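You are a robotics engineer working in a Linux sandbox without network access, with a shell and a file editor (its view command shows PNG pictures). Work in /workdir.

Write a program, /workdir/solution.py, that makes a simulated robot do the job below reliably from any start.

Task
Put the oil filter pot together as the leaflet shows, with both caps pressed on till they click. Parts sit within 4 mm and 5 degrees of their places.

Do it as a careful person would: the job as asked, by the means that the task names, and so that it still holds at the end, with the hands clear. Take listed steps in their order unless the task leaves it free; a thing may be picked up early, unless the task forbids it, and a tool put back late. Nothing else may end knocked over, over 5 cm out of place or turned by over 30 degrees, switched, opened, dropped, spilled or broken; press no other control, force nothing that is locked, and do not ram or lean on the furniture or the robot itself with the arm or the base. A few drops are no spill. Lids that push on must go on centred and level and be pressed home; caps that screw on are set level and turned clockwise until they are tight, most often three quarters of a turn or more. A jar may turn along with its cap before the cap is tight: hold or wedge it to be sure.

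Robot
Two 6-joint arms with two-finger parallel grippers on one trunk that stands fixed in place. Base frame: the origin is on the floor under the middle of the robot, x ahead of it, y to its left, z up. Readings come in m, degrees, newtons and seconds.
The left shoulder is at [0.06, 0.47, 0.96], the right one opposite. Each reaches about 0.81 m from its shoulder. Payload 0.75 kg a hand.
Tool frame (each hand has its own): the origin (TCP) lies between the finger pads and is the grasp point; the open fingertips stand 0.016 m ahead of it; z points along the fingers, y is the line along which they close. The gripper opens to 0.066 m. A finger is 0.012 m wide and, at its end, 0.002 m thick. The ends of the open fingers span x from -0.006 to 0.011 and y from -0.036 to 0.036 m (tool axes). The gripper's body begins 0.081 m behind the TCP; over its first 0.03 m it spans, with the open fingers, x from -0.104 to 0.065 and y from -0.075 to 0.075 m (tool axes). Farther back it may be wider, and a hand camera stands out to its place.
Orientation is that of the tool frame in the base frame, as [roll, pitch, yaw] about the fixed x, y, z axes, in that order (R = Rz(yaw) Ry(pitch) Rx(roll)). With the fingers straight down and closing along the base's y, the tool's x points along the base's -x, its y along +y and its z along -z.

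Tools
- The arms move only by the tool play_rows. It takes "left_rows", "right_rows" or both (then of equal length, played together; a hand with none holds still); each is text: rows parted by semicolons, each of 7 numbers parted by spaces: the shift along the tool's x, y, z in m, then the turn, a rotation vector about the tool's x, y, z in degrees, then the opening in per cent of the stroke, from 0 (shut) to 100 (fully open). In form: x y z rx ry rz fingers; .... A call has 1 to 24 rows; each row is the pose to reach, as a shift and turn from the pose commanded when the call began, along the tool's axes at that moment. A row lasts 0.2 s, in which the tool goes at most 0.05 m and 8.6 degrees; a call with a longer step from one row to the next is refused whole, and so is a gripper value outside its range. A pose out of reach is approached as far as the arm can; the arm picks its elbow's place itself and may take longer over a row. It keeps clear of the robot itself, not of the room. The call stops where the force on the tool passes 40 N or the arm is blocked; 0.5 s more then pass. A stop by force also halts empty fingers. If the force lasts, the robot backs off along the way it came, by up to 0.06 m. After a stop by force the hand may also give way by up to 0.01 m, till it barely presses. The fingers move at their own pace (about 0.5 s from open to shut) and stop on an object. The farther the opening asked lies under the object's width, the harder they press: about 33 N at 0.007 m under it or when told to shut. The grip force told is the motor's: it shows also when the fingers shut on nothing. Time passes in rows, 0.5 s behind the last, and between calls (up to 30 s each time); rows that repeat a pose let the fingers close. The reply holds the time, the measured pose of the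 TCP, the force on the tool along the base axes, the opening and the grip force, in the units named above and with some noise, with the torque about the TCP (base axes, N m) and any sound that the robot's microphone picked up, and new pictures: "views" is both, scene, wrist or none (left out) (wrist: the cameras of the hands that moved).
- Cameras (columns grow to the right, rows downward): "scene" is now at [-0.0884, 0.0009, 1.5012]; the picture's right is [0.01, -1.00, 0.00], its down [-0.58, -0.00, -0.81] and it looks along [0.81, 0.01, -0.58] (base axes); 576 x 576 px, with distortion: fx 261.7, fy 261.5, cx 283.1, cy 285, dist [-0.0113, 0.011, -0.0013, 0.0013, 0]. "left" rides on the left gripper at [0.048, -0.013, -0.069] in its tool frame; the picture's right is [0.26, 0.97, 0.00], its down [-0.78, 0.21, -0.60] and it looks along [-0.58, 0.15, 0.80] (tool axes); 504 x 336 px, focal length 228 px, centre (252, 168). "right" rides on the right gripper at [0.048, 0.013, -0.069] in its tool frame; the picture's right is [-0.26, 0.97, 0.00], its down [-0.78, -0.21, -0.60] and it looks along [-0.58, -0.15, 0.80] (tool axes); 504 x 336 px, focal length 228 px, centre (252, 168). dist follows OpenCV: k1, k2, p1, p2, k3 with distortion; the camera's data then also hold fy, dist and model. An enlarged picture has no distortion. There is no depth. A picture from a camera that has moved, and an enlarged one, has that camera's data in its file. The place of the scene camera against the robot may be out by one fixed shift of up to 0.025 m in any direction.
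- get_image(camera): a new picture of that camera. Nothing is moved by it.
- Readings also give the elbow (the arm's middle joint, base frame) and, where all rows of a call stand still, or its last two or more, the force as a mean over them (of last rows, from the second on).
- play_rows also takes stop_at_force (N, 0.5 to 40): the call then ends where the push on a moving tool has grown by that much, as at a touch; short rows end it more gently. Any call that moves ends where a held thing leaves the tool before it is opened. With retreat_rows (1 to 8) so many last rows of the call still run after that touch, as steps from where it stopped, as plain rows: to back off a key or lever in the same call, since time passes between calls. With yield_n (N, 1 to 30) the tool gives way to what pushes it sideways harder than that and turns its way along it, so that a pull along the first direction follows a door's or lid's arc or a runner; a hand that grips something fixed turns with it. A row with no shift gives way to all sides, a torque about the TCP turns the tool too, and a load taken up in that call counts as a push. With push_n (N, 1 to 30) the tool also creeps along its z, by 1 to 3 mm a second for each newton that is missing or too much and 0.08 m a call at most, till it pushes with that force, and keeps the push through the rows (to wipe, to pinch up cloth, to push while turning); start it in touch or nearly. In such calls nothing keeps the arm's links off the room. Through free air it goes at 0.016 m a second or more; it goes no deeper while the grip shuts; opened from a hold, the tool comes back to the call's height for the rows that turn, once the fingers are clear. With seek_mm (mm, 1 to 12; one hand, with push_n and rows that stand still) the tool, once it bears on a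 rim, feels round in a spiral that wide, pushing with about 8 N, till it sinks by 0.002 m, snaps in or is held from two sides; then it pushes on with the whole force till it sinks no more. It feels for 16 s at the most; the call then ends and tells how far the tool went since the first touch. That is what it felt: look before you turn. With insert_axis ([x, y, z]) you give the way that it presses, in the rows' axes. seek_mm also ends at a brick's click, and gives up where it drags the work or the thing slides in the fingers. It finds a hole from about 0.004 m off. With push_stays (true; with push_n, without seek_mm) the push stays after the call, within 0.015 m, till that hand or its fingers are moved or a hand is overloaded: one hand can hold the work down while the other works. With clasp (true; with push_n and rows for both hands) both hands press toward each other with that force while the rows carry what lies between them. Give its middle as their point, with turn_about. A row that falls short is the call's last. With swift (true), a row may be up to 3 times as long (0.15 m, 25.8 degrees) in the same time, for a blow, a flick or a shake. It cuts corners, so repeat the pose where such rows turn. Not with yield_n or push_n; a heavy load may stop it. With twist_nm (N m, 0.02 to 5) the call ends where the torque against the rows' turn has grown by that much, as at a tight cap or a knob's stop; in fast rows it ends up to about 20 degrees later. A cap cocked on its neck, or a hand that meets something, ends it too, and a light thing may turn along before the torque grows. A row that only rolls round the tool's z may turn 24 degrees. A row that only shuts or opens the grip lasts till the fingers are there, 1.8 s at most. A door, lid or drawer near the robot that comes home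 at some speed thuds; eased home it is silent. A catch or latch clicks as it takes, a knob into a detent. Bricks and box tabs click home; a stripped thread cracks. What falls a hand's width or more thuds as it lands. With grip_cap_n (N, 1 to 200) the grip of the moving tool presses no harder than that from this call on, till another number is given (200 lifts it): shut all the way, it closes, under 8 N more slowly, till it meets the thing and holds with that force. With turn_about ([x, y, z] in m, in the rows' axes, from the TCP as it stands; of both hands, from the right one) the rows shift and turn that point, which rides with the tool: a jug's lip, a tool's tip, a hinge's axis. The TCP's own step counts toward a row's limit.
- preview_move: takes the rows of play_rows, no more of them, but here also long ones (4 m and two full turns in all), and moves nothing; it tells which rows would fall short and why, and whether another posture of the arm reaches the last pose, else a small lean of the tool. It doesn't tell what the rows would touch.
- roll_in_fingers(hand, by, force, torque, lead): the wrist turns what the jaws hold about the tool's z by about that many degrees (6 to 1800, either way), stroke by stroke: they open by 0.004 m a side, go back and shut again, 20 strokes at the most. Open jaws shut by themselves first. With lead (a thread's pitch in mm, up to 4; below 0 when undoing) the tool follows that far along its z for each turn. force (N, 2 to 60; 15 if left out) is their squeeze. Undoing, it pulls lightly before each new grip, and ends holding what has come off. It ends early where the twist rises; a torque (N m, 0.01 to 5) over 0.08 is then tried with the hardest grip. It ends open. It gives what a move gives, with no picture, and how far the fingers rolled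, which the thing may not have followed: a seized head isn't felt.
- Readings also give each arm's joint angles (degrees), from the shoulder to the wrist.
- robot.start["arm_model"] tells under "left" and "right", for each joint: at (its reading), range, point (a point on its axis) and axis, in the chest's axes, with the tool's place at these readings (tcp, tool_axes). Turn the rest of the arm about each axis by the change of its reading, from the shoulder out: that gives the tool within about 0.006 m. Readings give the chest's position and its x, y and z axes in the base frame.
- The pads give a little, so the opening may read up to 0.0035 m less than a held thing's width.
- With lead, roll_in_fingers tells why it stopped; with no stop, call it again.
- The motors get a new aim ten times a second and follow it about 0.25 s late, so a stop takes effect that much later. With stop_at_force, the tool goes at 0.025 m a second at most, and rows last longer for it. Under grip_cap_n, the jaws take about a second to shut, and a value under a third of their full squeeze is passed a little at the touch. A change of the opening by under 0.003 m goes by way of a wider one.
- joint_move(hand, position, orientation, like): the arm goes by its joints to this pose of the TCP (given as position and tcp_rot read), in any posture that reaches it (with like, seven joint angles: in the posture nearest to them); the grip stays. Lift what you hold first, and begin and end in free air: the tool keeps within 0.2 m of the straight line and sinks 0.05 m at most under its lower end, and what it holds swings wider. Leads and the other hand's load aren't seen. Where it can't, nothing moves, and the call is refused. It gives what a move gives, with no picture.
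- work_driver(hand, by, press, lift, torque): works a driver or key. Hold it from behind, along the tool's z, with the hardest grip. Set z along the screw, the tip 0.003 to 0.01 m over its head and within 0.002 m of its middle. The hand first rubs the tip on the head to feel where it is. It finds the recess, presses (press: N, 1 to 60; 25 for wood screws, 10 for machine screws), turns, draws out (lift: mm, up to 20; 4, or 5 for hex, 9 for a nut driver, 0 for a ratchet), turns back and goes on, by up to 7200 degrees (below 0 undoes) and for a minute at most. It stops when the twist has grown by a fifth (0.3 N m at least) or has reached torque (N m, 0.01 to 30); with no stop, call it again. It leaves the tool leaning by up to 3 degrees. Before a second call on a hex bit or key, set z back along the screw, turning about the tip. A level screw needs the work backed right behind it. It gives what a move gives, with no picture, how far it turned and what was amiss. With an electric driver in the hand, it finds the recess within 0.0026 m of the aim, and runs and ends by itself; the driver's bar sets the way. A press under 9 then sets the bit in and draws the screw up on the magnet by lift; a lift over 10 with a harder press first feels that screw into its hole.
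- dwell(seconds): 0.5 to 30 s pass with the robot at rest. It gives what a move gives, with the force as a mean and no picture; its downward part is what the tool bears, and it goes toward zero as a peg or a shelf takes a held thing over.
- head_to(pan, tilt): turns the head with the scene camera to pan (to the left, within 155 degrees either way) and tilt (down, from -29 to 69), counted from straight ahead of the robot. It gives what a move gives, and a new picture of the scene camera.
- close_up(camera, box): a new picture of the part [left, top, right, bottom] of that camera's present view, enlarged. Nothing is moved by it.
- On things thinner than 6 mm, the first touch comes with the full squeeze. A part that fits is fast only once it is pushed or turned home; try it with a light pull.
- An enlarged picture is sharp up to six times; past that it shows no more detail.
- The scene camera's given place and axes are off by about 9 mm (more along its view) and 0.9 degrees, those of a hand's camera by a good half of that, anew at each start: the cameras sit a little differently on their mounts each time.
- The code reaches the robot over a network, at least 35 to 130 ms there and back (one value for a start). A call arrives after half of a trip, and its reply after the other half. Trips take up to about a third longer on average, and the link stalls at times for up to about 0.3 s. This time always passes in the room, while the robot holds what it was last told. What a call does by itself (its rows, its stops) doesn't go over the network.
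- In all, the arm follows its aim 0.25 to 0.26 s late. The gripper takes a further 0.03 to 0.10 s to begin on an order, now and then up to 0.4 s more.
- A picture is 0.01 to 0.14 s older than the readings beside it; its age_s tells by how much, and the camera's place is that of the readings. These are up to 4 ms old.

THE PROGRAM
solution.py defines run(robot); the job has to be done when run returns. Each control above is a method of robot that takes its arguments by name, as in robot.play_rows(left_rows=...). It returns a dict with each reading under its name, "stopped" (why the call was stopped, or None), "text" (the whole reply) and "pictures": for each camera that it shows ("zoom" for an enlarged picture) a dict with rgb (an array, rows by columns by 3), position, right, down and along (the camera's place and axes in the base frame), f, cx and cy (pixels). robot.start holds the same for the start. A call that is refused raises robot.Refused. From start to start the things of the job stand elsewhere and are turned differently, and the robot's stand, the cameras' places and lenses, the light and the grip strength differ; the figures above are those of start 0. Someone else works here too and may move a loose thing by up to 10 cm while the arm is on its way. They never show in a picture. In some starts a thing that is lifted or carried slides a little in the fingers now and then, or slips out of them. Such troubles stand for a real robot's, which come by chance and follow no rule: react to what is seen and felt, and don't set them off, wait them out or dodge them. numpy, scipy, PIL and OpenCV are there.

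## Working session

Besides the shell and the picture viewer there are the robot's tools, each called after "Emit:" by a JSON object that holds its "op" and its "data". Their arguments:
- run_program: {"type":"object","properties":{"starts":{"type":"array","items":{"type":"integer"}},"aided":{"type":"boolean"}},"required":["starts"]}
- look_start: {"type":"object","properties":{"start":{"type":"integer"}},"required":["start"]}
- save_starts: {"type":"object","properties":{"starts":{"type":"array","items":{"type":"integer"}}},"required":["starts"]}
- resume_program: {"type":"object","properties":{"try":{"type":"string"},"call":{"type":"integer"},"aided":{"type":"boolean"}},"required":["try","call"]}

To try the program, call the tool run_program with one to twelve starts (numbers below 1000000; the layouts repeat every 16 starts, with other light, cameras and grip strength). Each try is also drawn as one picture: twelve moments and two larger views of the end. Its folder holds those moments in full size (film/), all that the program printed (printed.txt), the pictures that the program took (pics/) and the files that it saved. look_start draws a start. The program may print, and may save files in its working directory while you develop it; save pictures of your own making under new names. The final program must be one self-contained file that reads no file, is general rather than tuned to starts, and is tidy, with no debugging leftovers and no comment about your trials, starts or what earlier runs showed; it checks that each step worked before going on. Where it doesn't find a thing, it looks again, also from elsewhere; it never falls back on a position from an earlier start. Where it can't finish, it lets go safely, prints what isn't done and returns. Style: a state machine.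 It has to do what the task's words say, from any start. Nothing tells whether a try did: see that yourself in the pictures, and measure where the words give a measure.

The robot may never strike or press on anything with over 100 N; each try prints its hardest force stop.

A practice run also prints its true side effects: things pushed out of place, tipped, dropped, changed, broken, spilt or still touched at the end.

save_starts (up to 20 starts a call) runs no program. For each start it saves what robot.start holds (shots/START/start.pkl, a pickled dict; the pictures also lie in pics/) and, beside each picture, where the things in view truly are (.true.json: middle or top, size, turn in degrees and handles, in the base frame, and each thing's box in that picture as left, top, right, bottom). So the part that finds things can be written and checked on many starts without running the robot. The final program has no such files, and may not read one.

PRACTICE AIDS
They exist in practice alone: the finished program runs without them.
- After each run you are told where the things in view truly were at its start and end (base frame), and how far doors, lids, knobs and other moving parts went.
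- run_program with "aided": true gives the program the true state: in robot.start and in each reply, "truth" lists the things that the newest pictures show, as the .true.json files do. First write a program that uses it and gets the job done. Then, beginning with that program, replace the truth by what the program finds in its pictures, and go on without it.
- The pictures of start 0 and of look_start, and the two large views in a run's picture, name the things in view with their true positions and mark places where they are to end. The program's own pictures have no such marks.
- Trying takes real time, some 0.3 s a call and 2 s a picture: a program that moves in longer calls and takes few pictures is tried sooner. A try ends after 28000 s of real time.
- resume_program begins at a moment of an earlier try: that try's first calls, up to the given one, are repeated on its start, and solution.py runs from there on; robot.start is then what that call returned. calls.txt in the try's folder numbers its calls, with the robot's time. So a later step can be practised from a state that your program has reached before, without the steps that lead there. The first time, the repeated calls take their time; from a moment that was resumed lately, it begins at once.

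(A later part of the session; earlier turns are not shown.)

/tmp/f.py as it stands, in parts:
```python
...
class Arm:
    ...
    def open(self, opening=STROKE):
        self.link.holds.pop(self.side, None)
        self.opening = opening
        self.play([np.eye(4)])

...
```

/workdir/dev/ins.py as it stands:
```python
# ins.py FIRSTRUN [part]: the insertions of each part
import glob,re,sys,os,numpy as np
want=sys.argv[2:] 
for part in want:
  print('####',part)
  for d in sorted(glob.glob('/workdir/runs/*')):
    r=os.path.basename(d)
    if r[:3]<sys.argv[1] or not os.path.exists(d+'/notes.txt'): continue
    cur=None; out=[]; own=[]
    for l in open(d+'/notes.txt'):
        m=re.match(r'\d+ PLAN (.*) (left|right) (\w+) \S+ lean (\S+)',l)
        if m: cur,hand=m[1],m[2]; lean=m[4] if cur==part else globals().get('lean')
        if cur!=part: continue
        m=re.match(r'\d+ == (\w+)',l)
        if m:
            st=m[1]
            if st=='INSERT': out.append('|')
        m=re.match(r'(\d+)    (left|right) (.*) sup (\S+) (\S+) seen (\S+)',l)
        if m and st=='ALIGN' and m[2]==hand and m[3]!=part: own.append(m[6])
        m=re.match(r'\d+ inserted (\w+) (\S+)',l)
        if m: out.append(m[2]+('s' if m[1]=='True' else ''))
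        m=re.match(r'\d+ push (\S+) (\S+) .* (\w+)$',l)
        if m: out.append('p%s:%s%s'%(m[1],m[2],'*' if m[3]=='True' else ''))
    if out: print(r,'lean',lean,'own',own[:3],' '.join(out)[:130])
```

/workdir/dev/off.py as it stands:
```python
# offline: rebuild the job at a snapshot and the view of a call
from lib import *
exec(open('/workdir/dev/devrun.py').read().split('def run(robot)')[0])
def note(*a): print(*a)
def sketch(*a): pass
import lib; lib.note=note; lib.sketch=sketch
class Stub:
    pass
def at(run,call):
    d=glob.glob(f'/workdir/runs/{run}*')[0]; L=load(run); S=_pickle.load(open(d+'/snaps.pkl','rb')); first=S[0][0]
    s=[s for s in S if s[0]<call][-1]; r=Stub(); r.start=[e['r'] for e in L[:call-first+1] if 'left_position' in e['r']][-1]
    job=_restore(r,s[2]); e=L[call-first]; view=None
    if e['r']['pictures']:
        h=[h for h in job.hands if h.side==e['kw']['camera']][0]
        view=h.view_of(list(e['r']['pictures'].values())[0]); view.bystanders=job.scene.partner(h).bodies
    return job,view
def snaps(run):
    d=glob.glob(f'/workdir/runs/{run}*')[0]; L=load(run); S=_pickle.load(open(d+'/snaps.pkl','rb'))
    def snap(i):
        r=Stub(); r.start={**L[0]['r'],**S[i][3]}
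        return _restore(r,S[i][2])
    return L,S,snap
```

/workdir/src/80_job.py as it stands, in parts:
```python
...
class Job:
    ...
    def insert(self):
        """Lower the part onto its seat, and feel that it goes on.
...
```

```bash
cd /workdir && ls runs/040_start52 && cat runs/040_start52/printed.txt | tail -5; grep -n "def viewpoint" -A48 src/70_plans.py; for r in runs/040*; do echo "## $r"; grep -E "ECC" -B1 $r/notes.txt | grep -E "ECC|inserted" | cut -c1-150; done
```

```text
calls.txt
film
film.png
log.pkl
notes.txt
pics
printed.txt
sketches.pkl
snaps.pkl
solution.py
Done: all parts are in place, and both caps have clicked.
## runs/040_start38
193 ECC strainer [-0.  0. -0.] [(0.88, 0.79, 0.82), (0.72, 0.07, 0.54)] [-0.33 -0.78  0.54]
246 ECC lid [ 0.1 -0.2 -0. ] [(0.7, 0.62, 0.94), (0.72, 0.11, 0.52)] [-0.55 -0.65  0.52]
## runs/040_start44
147 ECC strainer [-0.5  0.9 -0.4] [(0.84, 0.81, 0.77), (0.92, 0.87, 0.47)] [-0.13  0.71  0.7 ]
181 ECC lid [-0.1  0.9 -0.3] [(0.51, 0.47, 0.87), (0.92, 0.87, 0.46)] [-0.14  0.72  0.68]
## runs/040_start46
173 ECC strainer [-0.2 -1.2 -0.5] [(0.84, 0.83, 0.75), (0.7, 0.37, 0.47)] [-0.1   0.71  0.7 ]
205 ECC lid [-0.1 -0.1 -0. ] [(0.75, 0.69, 0.91), (0.72, 0.19, 0.51)] [-0.1   0.73  0.68]
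## runs/040_start47
181 ECC strainer [-1.4 -1.5 -1.6] [(0.75, 0.71, 0.88), (0.74, 0.53, 1.0)] [-0.33 -0.78  0.52]
183 ECC strainer [-0.1 -1.9 -1.6] [(0.73, 0.7, 0.88), (0.72, 0.51, 1.0)] [-0.33 -0.78  0.53]
185 ECC strainer [-0.3 -1.9 -1.8] [(0.73, 0.68, 0.88), (0.74, 0.52, 1.0)] [-0.33 -0.78  0.53]
230 ECC lid [ 1.   2.3 -0. ] [(0.69, 0.6, 0.95), (0.7, 0.65, 0.42)] [-0.37 -0.84  0.39]
232 ECC lid [ 0.5  1.8 -0. ] [(0.67, 0.59, 0.95), (0.69, 0.62, 0.42)] [-0.37 -0.84  0.39]
234 ECC lid [ 0.3  1.1 -0. ] [(0.67, 0.61, 0.95), (0.69, 0.63, 0.43)] [-0.37 -0.84  0.39]
## runs/040_start48
215 ECC strainer [-1.4  0.5 -0.7] [(0.8, 0.76, 0.82), (0.79, 0.78, 0.44)] [-0.12  0.82  0.56]
217 ECC strainer [-0.3  0.4 -0.6] [(0.76, 0.7, 0.82), (0.75, 0.74, 0.44)] [-0.12  0.82  0.56]
252 ECC lid [-1.5 -1.3 -0.4] [(0.75, 0.69, 0.92), (0.75, 0.74, 0.43)] [-0.12  0.84  0.54]
254 ECC lid [ 0.5 -0.5 -0.1] [(0.74, 0.67, 0.92), (0.79, 0.71, 0.43)] [-0.12  0.84  0.54]
## runs/040_start49
169 ECC strainer [ 0.6  0.9 -0. ] [(0.73, 0.66, 0.79), (0.87, 0.29, 0.51)] [-0.1   0.71  0.7 ]
202 ECC lid [ 0.5  0.2 -0. ] [(0.72, 0.67, 0.91), (0.83, 0.27, 0.51)] [-0.1   0.73  0.68]
## runs/040_start51
## runs/040_start52
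166 ECC strainer [-0.  -0.1 -0. ] [(0.86, 0.81, 0.8), (0.69, 0.13, 0.66)] [-0.32 -0.77  0.55]
191 ECC lid [-0.6  4.4 -1.5] [(0.8, 0.77, 0.87), (0.74, 0.43, 0.84)] [-0.32  0.68  0.66]
193 ECC lid [-0.7  3.3 -1.8] [(0.81, 0.8, 0.87), (0.75, 0.43, 0.84)] [-0.32  0.68  0.66]
195 ECC lid [-1.   0.3 -2. ] [(0.81, 0.77, 0.89), (0.74, 0.43, 0.84)] [-0.32  0.68  0.66]
222 ECC lid [-1.6 -0.9 -1.7] [(0.77, 0.73, 0.91), (0.65, 0.59, 0.6)] [-0.53 -0.66  0.53]
224 ECC lid [-0.7 -0.4 -1.4] [(0.8, 0.76, 0.91), (0.61, 0.57, 0.61)] [-0.53 -0.66  0.53]
## runs/040_start55
173 ECC strainer [-2.2  1.5 -0.3] [(0.84, 0.81, 0.8), (0.73, 0.71, 0.47)] [-0.1   0.83  0.54]
175 ECC strainer [-2.1  1.2  0. ] [(0.83, 0.82, 0.8), (0.75, 0.62, 0.44)] [-0.1   0.83  0.54]
177 ECC strainer [-2.   1.1  0. ] [(0.84, 0.83, 0.8), (0.74, 0.67, 0.47)] [-0.1   0.83  0.54]
231 ECC lid [-0.   0.5 -0.3] [(0.77, 0.7, 0.93), (0.76, 0.76, 0.46)] [-0.1   0.85  0.52]
## runs/040_start57
172 ECC strainer [-0.3 -0.2 -0. ] [(0.83, 0.79, 0.78), (0.7, 0.15, 0.48)] [-0.34 -0.75  0.57]
213 ECC lid [-0.2 -0.1 -0. ] [(0.75, 0.67, 0.9), (0.77, 0.66, 0.46)] [-0.34 -0.76  0.55]
```

```bash
cd /workdir && export OMP_NUM_THREADS=1 OPENBLAS_NUM_THREADS=1; python3 dev/ins.py 030 bowl strainer lid | cut -c1-170
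```

```text
#### bowl
030_start41 lean 0 own ['0.00', '0.00'] | 56.8
030_start43 lean 10 own ['0.00', '0.00', '0.00'] | 57.1
031_start17 lean 20 own ['0.00', '0.00'] | 57.2
031_start18 lean 15 own ['0.00', '0.00'] | 56.3
031_start20 lean 30 own ['0.00', '0.00'] | 58.4
031_start21 lean 20 own ['0.00', '0.00'] | 117.9s 57.5
032_start21 lean 20 own ['0.00', '0.00'] | 57.8
032_start43 lean 10 own ['0.00', '0.00', '0.00'] | 56.9
033_start17 lean 20 own ['0.00', '0.00'] | 59.7
034_start18 lean 15 own ['0.00', '0.00'] | 56.7
036_start22 lean 20 own ['0.00', '0.00'] | 59.8
036_start24 lean 25 own ['0.00', '0.00'] | 56.2
036_start28 lean 15 own ['0.00', '0.00'] | 57.6
036_start31 lean 0 own ['0.00', '0.00'] | 59.9
036_start32 lean 0 own ['0.00', '0.00'] | 56.6
036_start35 lean 20 own ['0.00', '0.00', '0.00'] | 59.2
036_start39 lean 30 own ['0.00', '0.00'] | 63.6 57.5
036_start42 lean 30 own ['0.00', '0.00', '0.00'] | 117.0s 57.4
038_start33 lean 20 own ['0.00', '0.00'] | 56.2
038_start34 lean 20 own ['0.00', '0.00'] | 58.1
038_start36 lean 30 own ['0.00', '0.00'] | 58.5
038_start37 lean 20 own ['0.00', '0.00'] | 58.8
038_start40 lean 30 own ['0.00', '0.00'] | 67.4 65.7s 61.8 56.8
040_start38 lean 20 own ['0.00', '0.00'] | 56.5
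040_start44 lean 10 own ['0.00', '0.00'] | 58.0
040_start46 lean 25 own ['0.00', '0.00'] | 57.6
040_start47 lean 0 own ['0.00', '0.00'] | 56.5
040_start48 lean 30 own ['0.00', '0.06'] | 57.8
040_start49 lean 20 own ['0.00', '0.00'] | 58.1
040_start51 lean 20 own ['0.00', '0.00', '0.00'] | 70.4s 70.0s 69.6s 69.3s 69.1s
040_start52 lean 30 own ['0.00', '0.00'] | 60.4 57.4
040_start55 lean 30 own ['0.00', '0.00'] | 57.9
040_start57 lean 0 own ['0.00', '0.00'] | 56.6
#### strainer
030_start41 lean 30 own ['0.00', '0.00'] | 115.8
030_start43 lean 35 own ['0.00', '0.00', '0.00'] | 122.5s 114.2
031_start17 lean 35 own ['0.00', '0.00'] | 115.0
031_start18 lean 45 own ['0.00', '0.00', '0.00'] | 114.6
031_start20 lean 40 own ['0.00', '0.00'] | 114.6
031_start21 lean 40 own ['0.00', '0.00'] | 114.5
032_start21 lean 45 own ['0.00', '0.00'] | 114.1
032_start43 lean 35 own ['0.00', '0.00'] | 114.8
036_start22 lean 45 own ['0.00', '0.00'] | 124.1s 114.4
036_start24 lean 35 own ['0.00', '0.00'] | 115.1
036_start28 lean 45 own ['0.00', '0.00'] | 114.2
036_start31 lean 40 own ['0.00', '0.00'] | 113.8
036_start32 lean 25 own ['0.00', '0.00'] | 115.5
036_start35 lean 40 own ['0.00', '0.00'] | 125.8s 113.7
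036_start39 lean 55 own ['0.00', '0.00'] | 124.3s 111.7
036_start42 lean 45 own ['0.00', '0.00'] | 114.7
038_start33 lean 40 own ['0.00', '0.00'] | 113.6
038_start36 lean 45 own ['0.00', '0.00'] | 117.0
038_start37 lean 45 own ['0.00', '0.00'] | 115.1
038_start40 lean 30 own ['0.00', '0.00'] | 115.7
039_start34 lean 40 own ['0.00', '0.00'] | 116.4
040_start38 lean 40 own ['0.00', '0.00'] | 112.2
040_start44 lean 45 own ['0.00', '0.00'] | 115.0
040_start46 lean 35 own ['0.00', '0.00'] | 113.8
040_start47 lean 40 own ['0.00', '0.00'] | 116.4
040_start48 lean 40 own ['0.00', '0.00'] | 116.2
040_start49 lean 40 own ['0.00', '0.00'] | 115.1
040_start52 lean 40 own ['0.00', '0.00'] | 114.2
040_start55 lean 50 own ['0.00', '0.06'] | 120.8s 119.0 113.6
040_start57 lean 30 own ['0.00', '0.00'] | 115.1
#### lid
030_start41 lean 10 own ['0.00', '0.00'] | 124.7
030_start43 lean 25 own ['0.00', '0.00'] | 123.7
031_start17 lean 40 own ['0.00', '0.00', '0.00'] | 125.8s
031_start18 lean 50 own ['0.00', '0.00'] | 122.6s
031_start20 lean 55 own ['0.00', '0.00'] | 131.4s 129.8s 126.2
031_start21 lean 45 own ['0.00', '0.00', '0.00'] | 125.4s
032_start43 lean 40 own ['0.00', '0.00', '0.00'] | 124.6
035_start21 lean 25 own ['0.00', '0.00', '0.00'] | 124.2
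036_start22 lean 30 own ['0.00', '0.00', '0.00'] | 124.4
036_start24 lean 40 own ['0.00', '0.00', '0.00'] | 122.7
036_start28 lean 50 own ['0.00', '0.00'] | 129.8s 123.0s
036_start31 lean 20 own ['0.05', '0.00'] | 123.9
036_start32 lean 20 own ['0.00', '0.00', '0.00'] | 128.6s 127.5s
036_start35 lean 30 own ['0.00', '0.00'] | 132.7s 123.5
036_start39 lean 50 own ['0.00', '0.00'] | 128.0s 123.7s
036_start42 lean 50 own ['0.00', '0.00', '0.00'] | 126.6s
038_start33 lean 45 own ['0.00', '0.00', '0.00'] | 131.5s 123.4s
038_start36 lean 55 own ['0.00', '0.00', '0.00'] | 123.3
038_start37 lean 50 own ['0.00', '0.00', '0.00'] | 128.4s 123.2s
038_start40 lean 35 own ['0.00', '0.00'] | 131.3s 123.6s
039_start34 lean 15 own ['0.00', '0.00'] | 123.7s
040_start38 lean 30 own ['0.00', '0.00', '0.00'] | 130.6s 124.1
040_start44 lean 50 own ['0.00', '0.00', '0.00'] | 123.2
040_start46 lean 40 own ['0.00', '0.00', '0.00'] | 129.6s 122.1
040_start47 lean 15 own ['0.00', '0.00', '0.00'] | 123.7
040_start48 lean 45 own ['0.00', '0.00', '0.00'] | 124.8
040_start49 lean 40 own ['0.00', '0.00', '0.00'] | 124.3
040_start52 lean 35 own ['0.00', '0.00', '0.00'] | 128.0s | 126.5
040_start55 lean 50 own ['0.00', '0.00', '0.00'] | 124.5s
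040_start57 lean 15 own ['0.05', '0.00'] | 123.7
```

```bash
cd /workdir && sed -n 1,80p runs/040_start51/notes.txt | cut -c1-190; grep -n "^HANDLING" -B14 -A16 src/70_plans.py; grep -n "def viewpoint" -A48 src/60_routes.py
```

```text
0 == CALIBRATE 0s cpu 2
6 == SURVEY 22s cpu 3
25 spout 90 1.0 0.05
25 votes support disc 4 1.17
25 votes felt ring 5 1.02
25 votes cartridge 9 0.48
25 votes clamp cap 4 1.75
25 votes spout cap 5 1.14
25 {'strainer': [452.0, -106.0, 926.0], 'pot': [468.0, 113.0, 926.0], 'lid': [410.0, -292.0, 926.0], 'bowl': [464.0, 576.0, 926.0], 'support disc': [394.0, 388.0, 928.0], 'felt ring': [524.0
25 == CHOOSE 206s cpu 53
25 PLAN bowl left True 2.3 lean 20 [468. 113. 982.]
25 == APPROACH 207s cpu 55
25 go left 1 9
27 closely left bowl [ 2.6  5.7  0.1  0.1 -0.5]
27 == GRASP 248s cpu 56
34 down False [-0.7 -0.6 -0. ] 0.0112 True
34 lift [12. 29.]
35 == CARRY 271s cpu 56
35 go left 2 6
36 face right True
36 == ALIGN 282s cpu 56
37    left bowl sup 0.61 0.52 seen 0.28 [ 2.4 -0.8 -1.6 -0.2 -1.3]
37    left pot sup 0.00 0.00 seen 0.00 [0. 0. 0. 0. 0.]
38    right bowl sup 0.64 0.57 seen 0.80 [ 3.8 -2.4  2.8  0.3  0.1]
38    right pot sup 0.68 0.60 seen 0.79 [-1.4 -4.3  2.6  0.2  0.5]
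38 measured [0, 0, 1] [ 16.3 -20.7   0.1] 149.5 2.1
41    left bowl sup 0.58 0.53 seen 0.28 [ 0.1 -0.2  0.1 -0.1  0.2]
41    left pot sup 0.00 0.00 seen 0.00 [0. 0. 0. 0. 0.]
42    right bowl sup 0.63 0.50 seen 0.79 [2.3 3.7 4.3 0.8 1.2]
42    right pot sup 0.71 0.63 seen 0.66 [-0.5 -0.8  3.5 -0.3  0.4]
42 measured [0, 0, 1] [-3.2 -2.6 -0. ] 128.5 1.1
43 nudged [ 0.4 -2.   0. ] 128.4
44    left bowl sup 0.61 0.52 seen 0.29 [ 0.1  0.  -0.1 -0.2 -0.2]
44    left pot sup 0.00 0.00 seen 0.00 [0. 0. 0. 0. 0.]
45    right bowl sup 0.62 0.50 seen 0.80 [1.8 1.7 4.1 0.3 0.8]
45    right pot sup 0.67 0.62 seen 0.65 [0.8 3.9 3.9 0.1 0.4]
45 measured [0, 0, 1] [ 0.5 -0.3  0. ] 128.4 1.9
45 == INSERT 323s cpu 60
46 inserted True 70.4 56.5 [-0.3, 0.5, 1.0] [-2.4 -0.8 -0. ] False
47 inserted True 70.0 56.5 [-2.0, 1.5, -3.8] [-2.  -1.5 -0. ] False
48 inserted True 69.6 56.5 [-4.7, 3.2, -5.2] [-2.3 -1.3 -0. ] False
49 inserted True 69.3 56.5 [-2.8, 2.1, -4.2] [-2.2 -1.3 -0. ] False
50 inserted True 69.1 56.5 [-1.9, 1.2, 0.4] [-3.3 -0.6 -0. ] False
50 == RELEASE 367s cpu 60
52 == INSPECT 376s cpu 60
54    left bowl sup 0.29 0.25 seen 0.59 [10.  -2.6 -2.4 -1.1 -4.9]
54    left pot sup 0.00 0.00 seen 0.00 [0. 0. 0. 0. 0.]
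55    right bowl sup 0.24 0.20 seen 0.83 [-1.3  4.   0.8  0.6 -0.2]
55    right pot sup 0.57 0.38 seen 0.41 [0.2 3.8 3.1 0.9 1. ]
55 measured [1] [ 0.6  0.6 -0. ] 54.6 0.5
55 face left True
55 go left 1 21
57    left bowl sup 0.14 0.14 seen 0.90 [ 0.6  4.4  0.9 -0.3 -0.2]
57    left pot sup 0.76 0.67 seen 0.06 [-3.2  4.3  0.   0.4  0.7]
57 measured [] [ 0.6  0.6 -0. ] 54.6 0.5
57 SITS bowl False False
57 == CHOOSE 393s cpu 62
57 == SEARCH 393s cpu 62
57 search bowl left 0.48 0.75 [0.46 0.1  1.  ]
57 go left 1 21
60 closely left bowl False
60 search bowl left 0.4 0.69 [0.46 0.07 1.  ]
60 go left 1 21
62 search bowl right 0.37 0.63 [0.49 0.1  1.  ]
63 search bowl left 0.59 0.93 [0.43 0.34 1.  ]
63 go left 1 21
66 search bowl right 0.57 0.88 [ 0.4  -0.23  1.  ]
66 go right 1 21
68 search bowl left 0.69 0.84 [0.52 0.57 1.  ]
68 go left 1 21
70 search bowl right 0.64 0.94 [ 0.55 -0.35  1.  ]
70 go right 1 21
72 search bowl left 0.35 0.4 [0.49 0.1  1.  ]
72 go left 1 10
74 search bowl left 0.66 0.69 [0.35 0.55 0.99]
74 go left 1 5
76 search bowl right 0.69 0.8 [ 0.6  -0.11  0.99]
76 go right 1 4
78 search bowl right 0.66 0.8 [ 0.33 -0.08  1.  ]
78 go right 1 4
3-# ---------------------------------------------------------------- how each part is taken and carried
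4-
5-@dataclass(frozen=True)
6-class Handling:
7-    """In mm: the width that is gripped and the opening for it, the heights on the part that the fingertips may have,
8-    the top of the gripped face, how far back the hand waits, and how far from the part's axis it grips."""
9-    width: float
10-    opening: float
11-    tips: tuple
12-    top: float
13-    back_off: float = 45
14-    offsets: tuple = (0,)
15-
16-
17:HANDLING = {
18-    'pot': Handling(3.3, 30, (98,), 124.5, 60, (-63.9, 63.9)),
19-    'handle': Handling(13.2, 30, (89,), 107, 60),
20-    'bowl': Handling(12, 30, (28, 34), 46, 65),
21-    'support disc': Handling(54, 66, (1.2,), 9),
22-    'felt ring': Handling(54, 66, (1.2,), 10),
23-    'cartridge': Handling(53.5, 66, (3,), 18),
24-    'clamp cap': Handling(34, 52, (3,), 14),
25-    'strainer': Handling(13.4, 34, (10, 15), 30, 55),
26-    'lid': Handling(29.4, 50, (36,), 51),
27-    'spout cap': Handling(23, 43, (4,), 18),
28-}
29-TURNS = np.array([frame(rotation=about_z(angle)) for angle in range(0, 360, 10)])
30-HANDLE_TURNS = frame((-0.1, 0, 0)) @ TURNS[::18]
31-# Ways of working are compared by their cost in lean, reach and room. These costs mark an awkward and a desperate one.
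32-AWKWARD, DESPERATE = 9, 16
33-
104:def viewpoint(scene, hand, points, weights, handy, taken=(), used=()):
105-    """The free tool pose from which a hand's camera sees these points best, near a handy one if it can be.
106-
107-    taken holds bodies that aren't there yet, and used the eyes that have looked in vain.
108-    Gives the pose's merit, the pose, and which of the points it sees.
109-    """
110-    target, partner = np.average(points, 0, weights), scene.partner(hand)
111-    ray = hand.mount[:3, :3] @ unit(np.array([0, -0.25, 1]))
112-    tools = np.array([frame(target - rotation @ (distance * ray + hand.mount[:3, 3]), rotation)
113-                      for rotation in map(tool_rotation, *lattice(range(0, 360, 15), range(-30, 51, 10)).T)
114-                      for distance in (0.18, 0.23, 0.28, 0.34, 0.44)] + [handy])
115-    tools = tools[hand.leeway(tools) > np.r_[np.full(len(tools) - 1, 4), 0]]
116-    if len(tools):
117-        tools = tools[clearance(scene, hand, tools, STROKE, [*scene.others(), *partner.bodies, *taken]) > 0.015]
118-    if not len(tools):
119-        return -np.inf, None, None
120-    seen = visible_from(hand, tools, points, scene.sure_others() + partner.bodies)
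121-    rays = target - apply_each(tools, hand.mount[None, :3, 3])[:, 0]
122-    distances, angles = np.array([separation(tool, handy) for tool in tools]).T
123-    merits = seen @ weights / weights.sum() - 0.8 * np.linalg.norm(rays, axis=1) - 1.5 * (unit(rays)[:, 2] + 0.7) ** 2 \
124-        - 0.2 * distances - 0.0004 * angles + 0.08 * (distances == 0)
125-    merits -= 0.3 * sum(np.linalg.norm(target - rays - eye, axis=1) < 0.06 for eye in used)
126-    best = merits.argmax()
127-    return merits[best], tools[best], seen[best]
```

```bash
cd /workdir && awk '$1>=52 && $1<=150' runs/040_start38/notes.txt | grep -vE " go | face " | cut -c1-170
```

```text
57 down False [-0.4 -1.7 -0.2] 0.0519 True
57 lift [ 9. 20.]
58 == CARRY 410s cpu 67
59 == RECOVER 424s cpu 70
59 DROPPED support disc [ 350.   69. 1120.] stopped in row 8 (left hand): the held thing left the tool; the commanded pose is now the measured one ['']
61 == CHOOSE 430s cpu 70
61 == SEARCH 430s cpu 70
61 search support disc right 0.63 0.86 [0.34 0.07 0.94]
64 closely right support disc [ 0.1 -1.3  0.6 -2.6 -0.3]
64 == CHOOSE 456s cpu 79
64 PLAN support disc left True 4.3 lean 15 [ 474.  124. 1022.]
64 == APPROACH 461s cpu 82
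66 closely left support disc [-4.2 -2.6 -3.9  2.1  0.3]
66 == GRASP 472s cpu 83
70 down False [ 0.4 -0.4  2.5] 0.0511 True
70 lift [10. 18.]
71 == CARRY 489s cpu 83
72 == RECOVER 500s cpu 85
72 DROPPED support disc [ 332.   90. 1157.] stopped in row 10 (left hand): the held thing left the tool; the commanded pose is now the measured one ['']
74 == CHOOSE 506s cpu 85
74 == SEARCH 506s cpu 85
74 search support disc right 0.74 0.96 [0.32 0.1  0.93]
76 closely right support disc [-0.2  0.8 -1.1 -2.1 -0. ]
76 == CHOOSE 529s cpu 93
76 PLAN support disc left True 3.7 lean 15 [ 474.  124. 1022.]
76 == APPROACH 530s cpu 94
79 closely left support disc [-4.4 -3.9 -3.9 -0.3  0.3]
79 == GRASP 547s cpu 95
83 down False [-0.   0.6  0.5] 0.0526 True
83 lift [ 9. 21.]
84 == CARRY 561s cpu 95
85 == ALIGN 572s cpu 96
86    left support disc sup 0.68 0.64 seen 0.86 [-0.4 -0.4  0.1 -0.7 -0.2]
86    left bowl sup 0.84 0.80 seen 0.39 [ 1.2  2.2 -1.6 -0.5  0.1]
86 measured [0, 1] [ 1.6  2.2 -0. ] 141.2 1.0
89    left support disc sup 0.86 0.68 seen 0.85 [ 0.3  0.2 -0.3  0.   0.1]
89    left bowl sup 0.82 0.76 seen 0.36 [ 0.1  0.4 -0.1  0.   0.1]
89 measured [0, 1] [-0.3 -0.5  0. ] 113.7 0.3
89 == INSERT 585s cpu 96
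90 inserted False 97.7 97.2 [6.3, -4.9, 2.2] [-0.9 -0.1  0. ] False
90 == RELEASE 593s cpu 96
92 == INSPECT 600s cpu 96
94    left support disc sup 0.83 0.63 seen 0.50 [ 0.6 -0.1  0.8  0.2 -1.1]
94    left bowl sup 0.82 0.77 seen 0.58 [ 0.2 -0.3  0.1 -0.1  0.1]
94 measured [0, 1] [-0.5 -0.2  0. ] 60.2 1.2
94 SITS support disc True False
94 == CHOOSE 603s cpu 97
94 PLAN felt ring left True 3.4 lean 15 [ 475.  125. 1022.]
94 == APPROACH 604s cpu 97
96 closely left felt ring [ 0.4 -0.8 -2.8 -2.1  1. ]
96 == GRASP 618s cpu 98
101 down False [ 0.4  0.7 -0.6] 0.0526 True
101 lift [10. 27.]
102 == CARRY 638s cpu 98
103 == ALIGN 654s cpu 98
104    left felt ring sup 0.78 0.71 seen 0.85 [ 0.1 -0.1 -0.6  0.1  0. ]
104    left bowl sup 0.84 0.76 seen 0.39 [ 0.6  0.2 -1.8 -0.6  0.1]
104 measured [0, 1] [-0.1  2.2 -0. ] 140.5 1.3
107    left felt ring sup 0.82 0.70 seen 0.85 [-0.1  0.1  0.3 -0.2 -0.2]
107    left bowl sup 0.85 0.81 seen 0.38 [-0.2  0.4  0.2 -0.   0.1]
107 measured [0, 1] [ 0.2  0.6 -0. ] 113.6 0.1
107 == INSERT 668s cpu 99
108 inserted False 97.4 97.0 [5.8, -4.8, 1.4] [-0.   0.2 -0. ] False
108 == RELEASE 672s cpu 99
110 == INSPECT 677s cpu 99
112    left felt ring sup 0.87 0.82 seen 0.57 [-0.2 -0.7  0.1 -0.5  0.1]
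112    left bowl sup 0.86 0.83 seen 0.59 [-0.1 -0.3  0.  -0.   0. ]
112 measured [0, 1] [ 0.1  0.4 -0. ] 68.6 0.5
112 SITS felt ring True False
112 == CHOOSE 681s cpu 99
112 PLAN cartridge left True 3.6 lean 15 [ 475.  125. 1020.]
112 == APPROACH 681s cpu 100
115 closely left cartridge [-1.6  1.8 -2.4 -0.1  1.6]
115 == GRASP 727s cpu 100
122 down False [-0.3 -0.6 -1.1] 0.0519 True
122 lift [ 7. 24.]
123 == CARRY 748s cpu 100
125 == ALIGN 768s cpu 101
126    left cartridge sup 0.67 0.58 seen 0.83 [ 0.5 -0.8 -6.3 -7.8 -4.2]
126    left bowl sup 0.91 0.89 seen 0.32 [ 0.3  0.6 -1.9 -0.5  0.2]
126 measured [0, 1] [ 2.2  1.9 -0. ] 133.1 7.8
126 == CHOOSE 770s cpu 101
126 PLAN cartridge left False 3.8 lean 6 [504. 530. 926.]
126 == SET_DOWN 771s cpu 102
129 set down False [ 0.9 -0.3 -0.6] 0.0511
131 == CHOOSE 798s cpu 102
131 PLAN cartridge left True 3.3 lean 15 [ 475.  125. 1020.]
131 == APPROACH 799s cpu 102
133 closely left cartridge [-0.7 -0.4 -1.8 -0.6  0.1]
133 == GRASP 803s cpu 103
137 down False [0.4 0.  1.9] 0.0511 True
137 lift [10. 27.]
138 == CARRY 818s cpu 103
139 == ALIGN 827s cpu 103
140    left cartridge sup 0.59 0.56 seen 0.84 [ 0.5 -1.3 -2.1 -1.   0.1]
140    left bowl sup 0.89 0.75 seen 0.31 [ 0.2  0.5 -2.1 -0.4  0.3]
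140 measured [0, 1] [-0.3  3.8 -0. ] 137.4 0.9
143    left cartridge sup 0.69 0.68 seen 0.84 [ 0.6  0.3  0.9 -0.1 -2.4]
143    left bowl sup 0.91 0.90 seen 0.41 [ 0.   0.1  0.4 -0.1 -0. ]
143 measured [0, 1] [-1.1  0.1  0. ] 115.2 2.1
143 == INSERT 838s cpu 104
144 inserted False 95.7 95.2 [4.9, -3.8, 1.8] [-0.5  0.8 -0. ] False
144 == RELEASE 843s cpu 104
146 == INSPECT 847s cpu 104
148    left cartridge sup 0.63 0.54 seen 0.75 [-0.3 -2.2  4.  -8.9 -0.8]
148    left bowl sup 0.87 0.82 seen 0.51 [-0.1 -0.3 -0.  -0.1 -0.1]
148 measured [0, 1] [ 0.2  2.  -0. ] 82.5 8.6
148 SITS cartridge True False
148 == CHOOSE 863s cpu 105
148 PLAN clamp cap left True 2.1 lean 15 [ 475.  125. 1023.]
148 == APPROACH 864s cpu 105
150 closely left clamp cap [-0.7  0.8 -3.2  1.   4.7]
150 == GRASP 874s cpu 106
```

```bash
cd /workdir && sed -n 1,16p runs/040_start48/notes.txt | cut -c1-330; awk '$1>=120 && $1<=175' runs/040_start48/notes.txt | grep -vE " go | face " | cut -c1-170; echo; awk '$1>=180 && $1<=236' runs/040_start55/notes.txt | grep -vE " go | face " | cut -c1-170
```

```text
0 == CALIBRATE 0s cpu 2
6 == SURVEY 25s cpu 3
45 spout 90 2.14 -0.21
45 votes support disc 3 1.07
45 votes felt ring 4 1.12
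45 votes cartridge 4 1.52
45 votes clamp cap 11 1.31
45 votes spout cap 11 1.22
45 {'strainer': [488.0, -261.0, 926.0], 'pot': [511.0, -28.0, 926.0], 'bowl': [505.0, 423.0, 926.0], 'lid': [531.0, -428.0, 926.0], 'support disc': [458.0, 211.0, 927.0], 'felt ring': [599.0, 275.0, 926.0], 'cartridge': [422.0, 293.0, 925.0], 'clamp cap': [621.0, 99.0, 914.0], 'spout cap': [381.0, 112.0, 914.0]} set()
45 == CHOOSE 344s cpu 98
45 PLAN pot right False 4.3 lean 35 [455.  47. 926.]
45 == APPROACH 354s cpu 108
45 go right 1 21
47 closely right pot [ 1.1  2.6 -1.4  0.4 -0. ]
47 == GRASP 391s cpu 109
51 down False [0.2 0.9 2.6] 0.0034 True
120    left felt ring sup 0.74 0.61 seen 0.57 [-0.3 -0.4  0.7 -0.8  0.5]
120    left bowl sup 0.74 0.67 seen 0.70 [ 0.  -0.6 -0.  -0.1 -0. ]
120 measured [0, 1] [ 0.3 -0.2  0. ] 69.2 0.9
120 SITS felt ring True False
120 == CHOOSE 689s cpu 127
120 PLAN cartridge left True 4.7 lean 25 [ 454.   39. 1022.]
120 == APPROACH 689s cpu 127
122 closely left cartridge [-0.3 -1.5 -1.   3.8  3.8]
122 == GRASP 698s cpu 128
128 down False [ 1.2 -1.1 -1. ] 0.0514 True
128 lift [10. 27.]
129 == CARRY 721s cpu 128
130 == ALIGN 730s cpu 128
131    left cartridge sup 0.62 0.57 seen 0.79 [ 0.6 -0.9 -1.4  0.2  1.9]
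131    left bowl sup 0.69 0.51 seen 0.47 [ 0.2  0.5  1.5 -0.6 -0.2]
131 measured [0, 1] [ 0.4  4.5 -0. ] 133.1 2.4
134 nudged [-0.7 -1.1  0. ] 114.8
135 nudged [ 1.   0.9 -0. ] 115.4
136 nudged [ 1.2  0.7 -0. ] 115.7
137 nudged [ 0.4 -0.3  0. ] 116.5
138    left cartridge sup 0.72 0.68 seen 0.66 [ 33.9 -13.1  -0.4   8.2  17.2]
138    left bowl sup 0.61 0.57 seen 0.65 [ 0.2  0.7 -0.1  0.  -0.2]
138 measured [0, 1] [-31.8  11.8  -0.3] 116.7 19.5
138 == CHOOSE 750s cpu 130
138 PLAN cartridge left False 9 lean 45 [421. 291. 924.]
138 == SET_DOWN 751s cpu 130
141 set down True [ 2.9 -3.9 10.7] 0.0514
143 == CHOOSE 785s cpu 131
143 PLAN cartridge left True 4.8 lean 25 [ 454.   39. 1022.]
143 == APPROACH 785s cpu 131
145 closely left cartridge False
147 closely left cartridge False
147 == SEARCH 810s cpu 132
147 search cartridge left 0.82 0.78 [0.48 0.28 0.95]
148 search cartridge left 0.74 0.84 [0.48 0.28 0.95]
151 closely left cartridge [ 0.  -0.2  0.4 -0.4 -0.3]
151 == CHOOSE 823s cpu 135
151 PLAN cartridge left True 4.8 lean 25 [ 454.   39. 1022.]
151 == APPROACH 824s cpu 135
153 closely left cartridge [-1.5 -0.2  0.8  0.5  0.5]
153 == GRASP 830s cpu 136
158 down False [ 0.6  0.9 -0.3] 0.0514 True
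158 lift [10. 27.]
159 == CARRY 845s cpu 136
160 == ALIGN 855s cpu 136
161    left cartridge sup 0.58 0.52 seen 0.79 [ 0.7 -1.  -0.4 -1.   0.9]
161    left bowl sup 0.69 0.54 seen 0.47 [ 0.3  0.5  1.8 -0.6 -0.2]
161 measured [0, 1] [-1.3  3.6 -0. ] 135.3 1.1
164 nudged [ 0.4 -1.7  0. ] 113.3
165 nudged [-0.5 -0.3  0. ] 115.5
166    left cartridge sup 0.60 0.47 seen 0.79 [ 0.3 -0.5 -0.4 -0.7  0.3]
166    left bowl sup 0.72 0.64 seen 0.59 [ 0.   0.5 -0.4  0.  -0.1]
166 measured [0, 1] [-0.9  0.6 -0. ] 115.5 0.9
166 == INSERT 877s cpu 137
167 inserted False 94.4 95.2 [6.0, -6.5, 2.1] [-1.2  1.4 -0. ] False
167 == RELEASE 881s cpu 138
169 == INSPECT 886s cpu 138
171    left cartridge sup 0.57 0.51 seen 0.81 [ 0.4 -1.   3.8 -3.1 -3.4]
171    left bowl sup 0.73 0.67 seen 0.60 [ 0.2 -0.2  0.1 -0.2 -0.1]
171 measured [0, 1] [-0.2  0.9 -0. ] 82.1 4.5
171 SITS cartridge True False
171 == CHOOSE 889s cpu 138
171 PLAN clamp cap left True 4.9 lean 30 [ 455.   40. 1022.]
171 == APPROACH 890s cpu 139
173 closely left clamp cap [-3.2  2.6  0.9  2.3  1.2]
173 == GRASP 903s cpu 140

180 == INSPECT 1012s cpu 90
182    right strainer sup 0.88 0.83 seen 0.75 [-0.6  0.9 -0.5  0.2  0. ]
182    right bowl sup 0.00 0.00 seen 0.00 [0. 0. 0. 0. 0.]
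183    left strainer sup 0.88 0.82 seen 0.94 [-3.  -0.9 -1.1  0.4  0.2]
183    left bowl sup 0.00 0.00 seen 0.00 [-2.4 -1.7 -0.6  0.   0. ]
183 measured [0, 0, 1] [ 0.9 -1.   0. ] 113.3 0.3
183 SITS strainer True False
183 == CHOOSE 1017s cpu 91
183 PLAN lid right True 7.1 lean 50 [ 478.   50. 1050.]
183 == APPROACH 1020s cpu 92
186 closely right lid [-0.3 -2.6 -0.9 -0.2 -0.3]
186 == GRASP 1035s cpu 93
191 down False [-0.2 -1.3 -0.5] 0.0286 True
191 lift [11. 28.]
192 == CARRY 1055s cpu 93
194 == ALIGN 1071s cpu 93
195    right lid sup 0.72 0.67 seen 0.52 [ 0.6 -0.3  0.5 -0.5  0.3]
195    right strainer sup 0.00 0.00 seen 0.00 [0. 0. 0. 0. 0.]
196    left lid sup 0.73 0.66 seen 0.84 [-2.7 -1.1  0.3 -0.4  0.4]
196    left strainer sup 0.83 0.76 seen 0.70 [-3.9  0.   0.5 -0.1 -0.1]
196 measured [0, 0, 1] [21.2 23.  -0. ] 156.8 1.4
199 nudged [-0.6 -0.2 -0. ] 131.3
200 nudged [-0.5  0.4 -0. ] 130.6
201 nudged [2.9 0.7 0. ] 129.8
202 nudged [-0.1  0.5 -0. ] 134.1
203    right lid sup 0.74 0.68 seen 0.52 [-0.2  0.1 -0.1 -0.1  0.1]
203    right strainer sup 0.00 0.00 seen 0.00 [0. 0. 0. 0. 0.]
204    left lid sup 0.76 0.68 seen 0.92 [-3.1 -1.5 -0.1 -0.1 -0. ]
204    left strainer sup 0.65 0.17 seen 0.08 [-2.1  0.2 -5.2 -0.3 -0.6]
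204 measured [0, 0, 1] [-0.3  1.2 -0. ] 134.2 0.6
205 nudged [-1.6  0.4 -0. ] 136.2
206 nudged [0.7 0.  0. ] 132.3
207 nudged [1.3 0.2 0. ] 133.2
208 nudged [ 1.4 -0.2  0. ] 133.9
209 nudged [-1.2  1.  -0. ] 134.9
210 nudged [-0.1 -2.7  0. ] 136.5
211    right lid sup 0.76 0.73 seen 0.52 [-0.   0.1  0.7 -0.  -0. ]
211    right strainer sup 0.00 0.00 seen 0.00 [0. 0. 0. 0. 0.]
212    left lid sup 0.75 0.69 seen 0.92 [-2.9 -1.7  0.5  0.  -0.1]
212    left strainer sup 0.89 0.74 seen 0.17 [-2.8 -0.6  1.3 -0.  -0.4]
212 measured [0, 0, 1] [-0.1 -1.8  0. ] 135.9 0.7
213 nudged [-0.5  1.  -0. ] 135.5
214 nudged [-0.5  2.1 -0. ] 136.2
215 nudged [-0.5 -1.3  0. ] 139.1
216 nudged [0.6 1.  0. ] 137.4
217 nudged [ 0.2 -0.3  0. ] 142.3
218    right lid sup 0.75 0.70 seen 0.51 [-0.  -0.2 -0.4  0.  -0.2]
218    right strainer sup 0.00 0.00 seen 0.00 [0. 0. 0. 0. 0.]
219    left lid sup 0.76 0.70 seen 0.92 [-2.8 -1.7 -0.4  0.1 -0.1]
219    left strainer sup 0.80 0.77 seen 0.31 [-3.1 -2.5 -1.3  0.3  0.2]
219 measured [0, 0, 1] [-0.1 -1.1 -0. ] 143.2 0.6
222 nudged [-0.7  0.  -0. ] 128.8
223 nudged [0.7 1.7 0. ] 127.6
224 nudged [0. 1. 0.] 128.8
225 nudged [-0.7  0.2 -0. ] 131.3
226 nudged [-0.5  0.3 -0. ] 131.7
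227 nudged [ 0.7 -0.6  0. ] 132.2
228    right lid sup 0.73 0.68 seen 0.51 [-0.4  0.1 -0.2 -0.   0.1]
228    right strainer sup 0.00 0.00 seen 0.00 [0. 0. 0. 0. 0.]
229    left lid sup 0.77 0.71 seen 0.92 [-2.8 -1.5 -0.1  0.1  0.1]
229    left strainer sup 0.78 0.52 seen 0.16 [-2.7  0.1  2.8 -0.9 -0.3]
229 measured [0, 0, 1] [ 0.7 -0.7  0. ] 132.2 0.7
229 == INSERT 1130s cpu 98
230 inserted True 124.5 124.4 [-2.8, -3.5, -2.7] [ 0.8 -1.   0. ] False
230 == CENTRE 1135s cpu 98
231 ECC lid [-0.   0.5 -0.3] [(0.77, 0.7, 0.93), (0.76, 0.76, 0.46)] [-0.1   0.85  0.52]
231 == RELEASE 1136s cpu 98
233 == INSPECT 1144s cpu 98
235    right lid sup 0.67 0.53 seen 0.50 [ 1.3  2.6  0.6 -1.9  0.8]
235    right strainer sup 0.00 0.00 seen 0.00 [0. 0. 0. 0. 0.]
236    left lid sup 0.72 0.69 seen 1.00 [-3.1 -0.8  0.3 -0.2  0. ]
236    left strainer sup 0.00 0.00 seen 0.00 [-4.4 -3.5 -0.3  0.   0. ]
236 measured [0, 0, 1] [ 0.6 -0.8  0. ] 123.7 0.9
236 SITS lid True False
236 == CHOOSE 1148s cpu 99
236 PLAN spout cap left True 2.5 lean 20 [ 377.   23. 1029.]
236 == APPROACH 1148s cpu 99
```

```bash
cd /workdir && export OMP_NUM_THREADS=1 OPENBLAS_NUM_THREADS=1; cat dev/sk.py | head -30; grep -n "def swivels" -B3 -A16 src/70_plans.py; python3 dev/sk.py 040_start48 131,138,161,166 0 4 400; cp /tmp/a.png /tmp/b.png; python3 dev/sk.py 040_start38 126,140,143,148 0 4 400; python3 -c "
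import cv2,numpy as np
a=cv2.imread('/tmp/a.png');b=cv2.imread('/tmp/b.png');cv2.imwrite('/tmp/a.png',np.vstack([b,a]))"
```

```text
# sk.py RUN FROM TO [cols width]: pictures of a run with the fitted outlines
from lib import *
d=glob.glob(f'/workdir/runs/{sys.argv[1]}*')[0]; L=load(sys.argv[1]); K=pickle.load(open(d+'/sketches.pkl','rb')); first=pickle.load(open(d+'/snaps.pkl','rb'))[0][0]
ims=[]; pick=[int(x) for x in sys.argv[2].split(',')] if ',' in sys.argv[2] else range(int(sys.argv[2]),int(sys.argv[3])+1)
for i,e in enumerate(L):
    if i+first in pick and i:
        for p in e['r']['pictures'].values():
            im=cv2.resize(p['rgb'],None,fx=2,fy=2,interpolation=cv2.INTER_CUBIC)
            for n,k in enumerate([k for k in K if k[0]==i]):
                for u in (k[2]+.5)*2-.5: cv2.circle(im,(int(u[0]*16),int(u[1]*16)),26,[(0,255,0),(0,255,255),(255,0,255)][n%3],-1,cv2.LINE_AA,4)
            cv2.putText(im,f"{i+first} {e['kw']['camera']} {e['tag']}",(5,36),0,1.2,(255,255,0),3); ims.append(im)
cols=int(sys.argv[4]) if len(sys.argv)>4 else 4
sv('/tmp/a.png',tile(ims,cols,int(sys.argv[5]) if len(sys.argv)>5 else 450)); print(len(ims))
65-    def hold(self):
66-        return Option(0, self.hand, inverse(self.in_hand), self.part)
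67-
68:    def swivels(self):
69-        """Poses that the held part may have if it has turned between the fingers."""
70-        pinch = frame((PINCH_X, 0, TIP_Z / 2))
71-        return [self.hand.pose @ pinch @ frame(rotation=about_y(angle)) @ inverse(pinch) @ self.in_hand
72-                for angle in span(36, 12)]
73-
74-    def tool_for(self, pose):
75-        return pose @ inverse(self.in_hand)
76-
77-
78-def cheapest(choices):
79-    return min((choice for choice in choices if choice and choice.cost < np.inf), key=lambda c: c.cost, default=None)
80-
81-
82-@lru_cache(maxsize=None)
83-def grips(name):
84-    """The tool's poses in a part's frame, each to be turned about its axis, with what their lean costs."""
4
4
```

View /tmp/a.png

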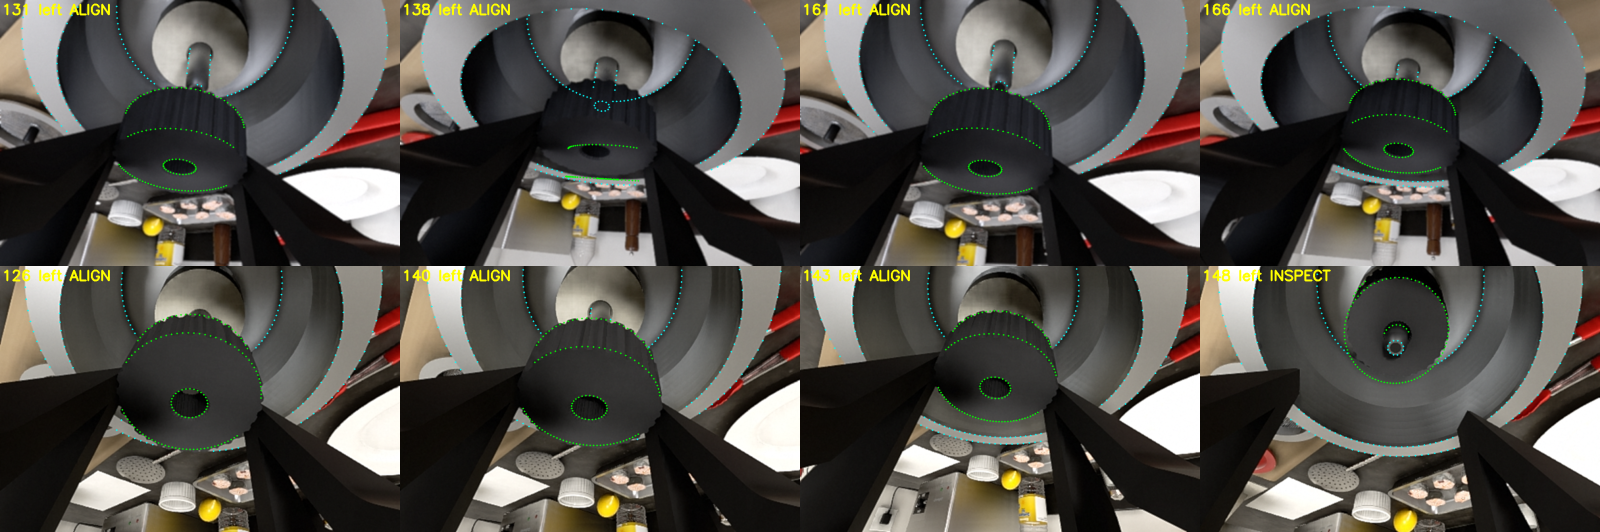

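```bash
cd /workdir/dev && export OMP_NUM_THREADS=1 OPENBLAS_NUM_THREADS=1; ls; cat > /tmp/sw.py <<'EOF'
import sys; sys.path.insert(0,'/workdir/dev')
from off import *
import re
def note(*a): pass
lib.note=note
for d in sorted(glob.glob('/workdir/runs/0[34]*')):
    run=d.split('/')[-1]
    if not os.path.exists(d+'/notes.txt') or run<'030': continue
    st=None;cur=None
    for l in open(d+'/notes.txt'):
        m=re.match(r'\d+ == (\w+)',l)
        if m: st=m[1]
        m=re.match(r'\d+ PLAN (.*) (left|right) ',l)
        if m: cur,hand=m[1],m[2]
        m=re.match(r'(\d+)    (left|right) (.*) sup (\S+) (\S+) seen (\S+) \[(.*)\]',l)
        if m and st=='ALIGN' and m[3]==cur and m[2]==hand:
            v=np.array(m[7].split(),float)
            if np.linalg.norm(v[:3])>5 or np.linalg.norm(v[3:])>6 or float(m[4])<0.52: print(run,l.strip())
EOF
python3 /tmp/sw.py
```

```text
base.py
boxed.py
boxed2.py
c1.py
c2.py
c3.py
c4.py
c5.py
c6.py
cart.py
cmd.py
cover.py
devrun.py
drops.py
e1.py
e2.py
e3.py
e4.py
e5.py
e6.py
ecc.py
eccv.py
ed.py
f1.py
f2.py
f3.py
f4.py
fg.py
fg2.py
final.sh
fs.py
g1.py
g2.py
g3.py
g4.py
geo.py
geo2.py
geo3.py
gist.sh
inject.py
ins.py
insp.py
land.py
lib.py
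lint.py
m1.py
m2.py
m3.py
m4.py
m5.py
m6.py
margins.py
mk.sh
mock.py
mock2.py
moves.py
nt.sh
off.py
p1.py
p2.py
p3.py
p4.py
pa.py
pb.py
rim.py
rim2.py
rim3.py
ringcol.py
ro.py
ro2.py
s1.py
s2.py
s3.py
s4.py
s5.py
s6.py
s7.py
s8.py
sk.py
slips.py
spset.py
sup.py
sur.py
surv.py
t.py
top.py
tr.py
v1.py
v2.py
vis0.py
wait.py
why.py
030_start43 156    left strainer sup 0.71 0.66 seen 0.58 [ 0.1  0.2 -5.8  0.3 -0.2]
031_start18 159    left strainer sup 0.77 0.73 seen 0.56 [ 0.1 -0.3 -8.8 -0.1 -0.7]
032_start43 36    left bowl sup 0.73 0.64 seen 0.28 [-0.4 -0.4 -5.5 -0.5 -0.1]
036_start31 161    left cartridge sup 0.71 0.65 seen 0.84 [-1.1  1.2  0.4  8.   4.3]
036_start31 252    left lid sup 0.62 0.38 seen 0.47 [-1.9 -0.5 -5.   3.5  1.4]
038_start36 103    left cartridge sup 0.68 0.21 seen 0.62 [-3.5 -0.6  9.2 30.8 16.7]
038_start36 278    left spout cap sup 0.92 0.89 seen 0.71 [-0.1 -2.2 -5.7 -3.4 -0.9]
038_start40 55    left bowl sup 0.94 0.93 seen 0.38 [-0.5  1.1 -5.1  0.  -0.3]
040_start38 35    left bowl sup 0.46 0.35 seen 0.32 [ 0.   3.2 -0.6 -0.2  1.2]
040_start38 39    left bowl sup 0.46 0.42 seen 0.31 [ 1.4 -2.7 -3.5  0.   0.4]
040_start38 126    left cartridge sup 0.67 0.58 seen 0.83 [ 0.5 -0.8 -6.3 -7.8 -4.2]
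040_start38 157    left clamp cap sup 0.85 0.79 seen 0.73 [-0.9  0.2 -0.1 -6.6 -1.7]
040_start48 138    left cartridge sup 0.72 0.68 seen 0.66 [ 33.9 -13.1  -0.4   8.2  17.2]
```

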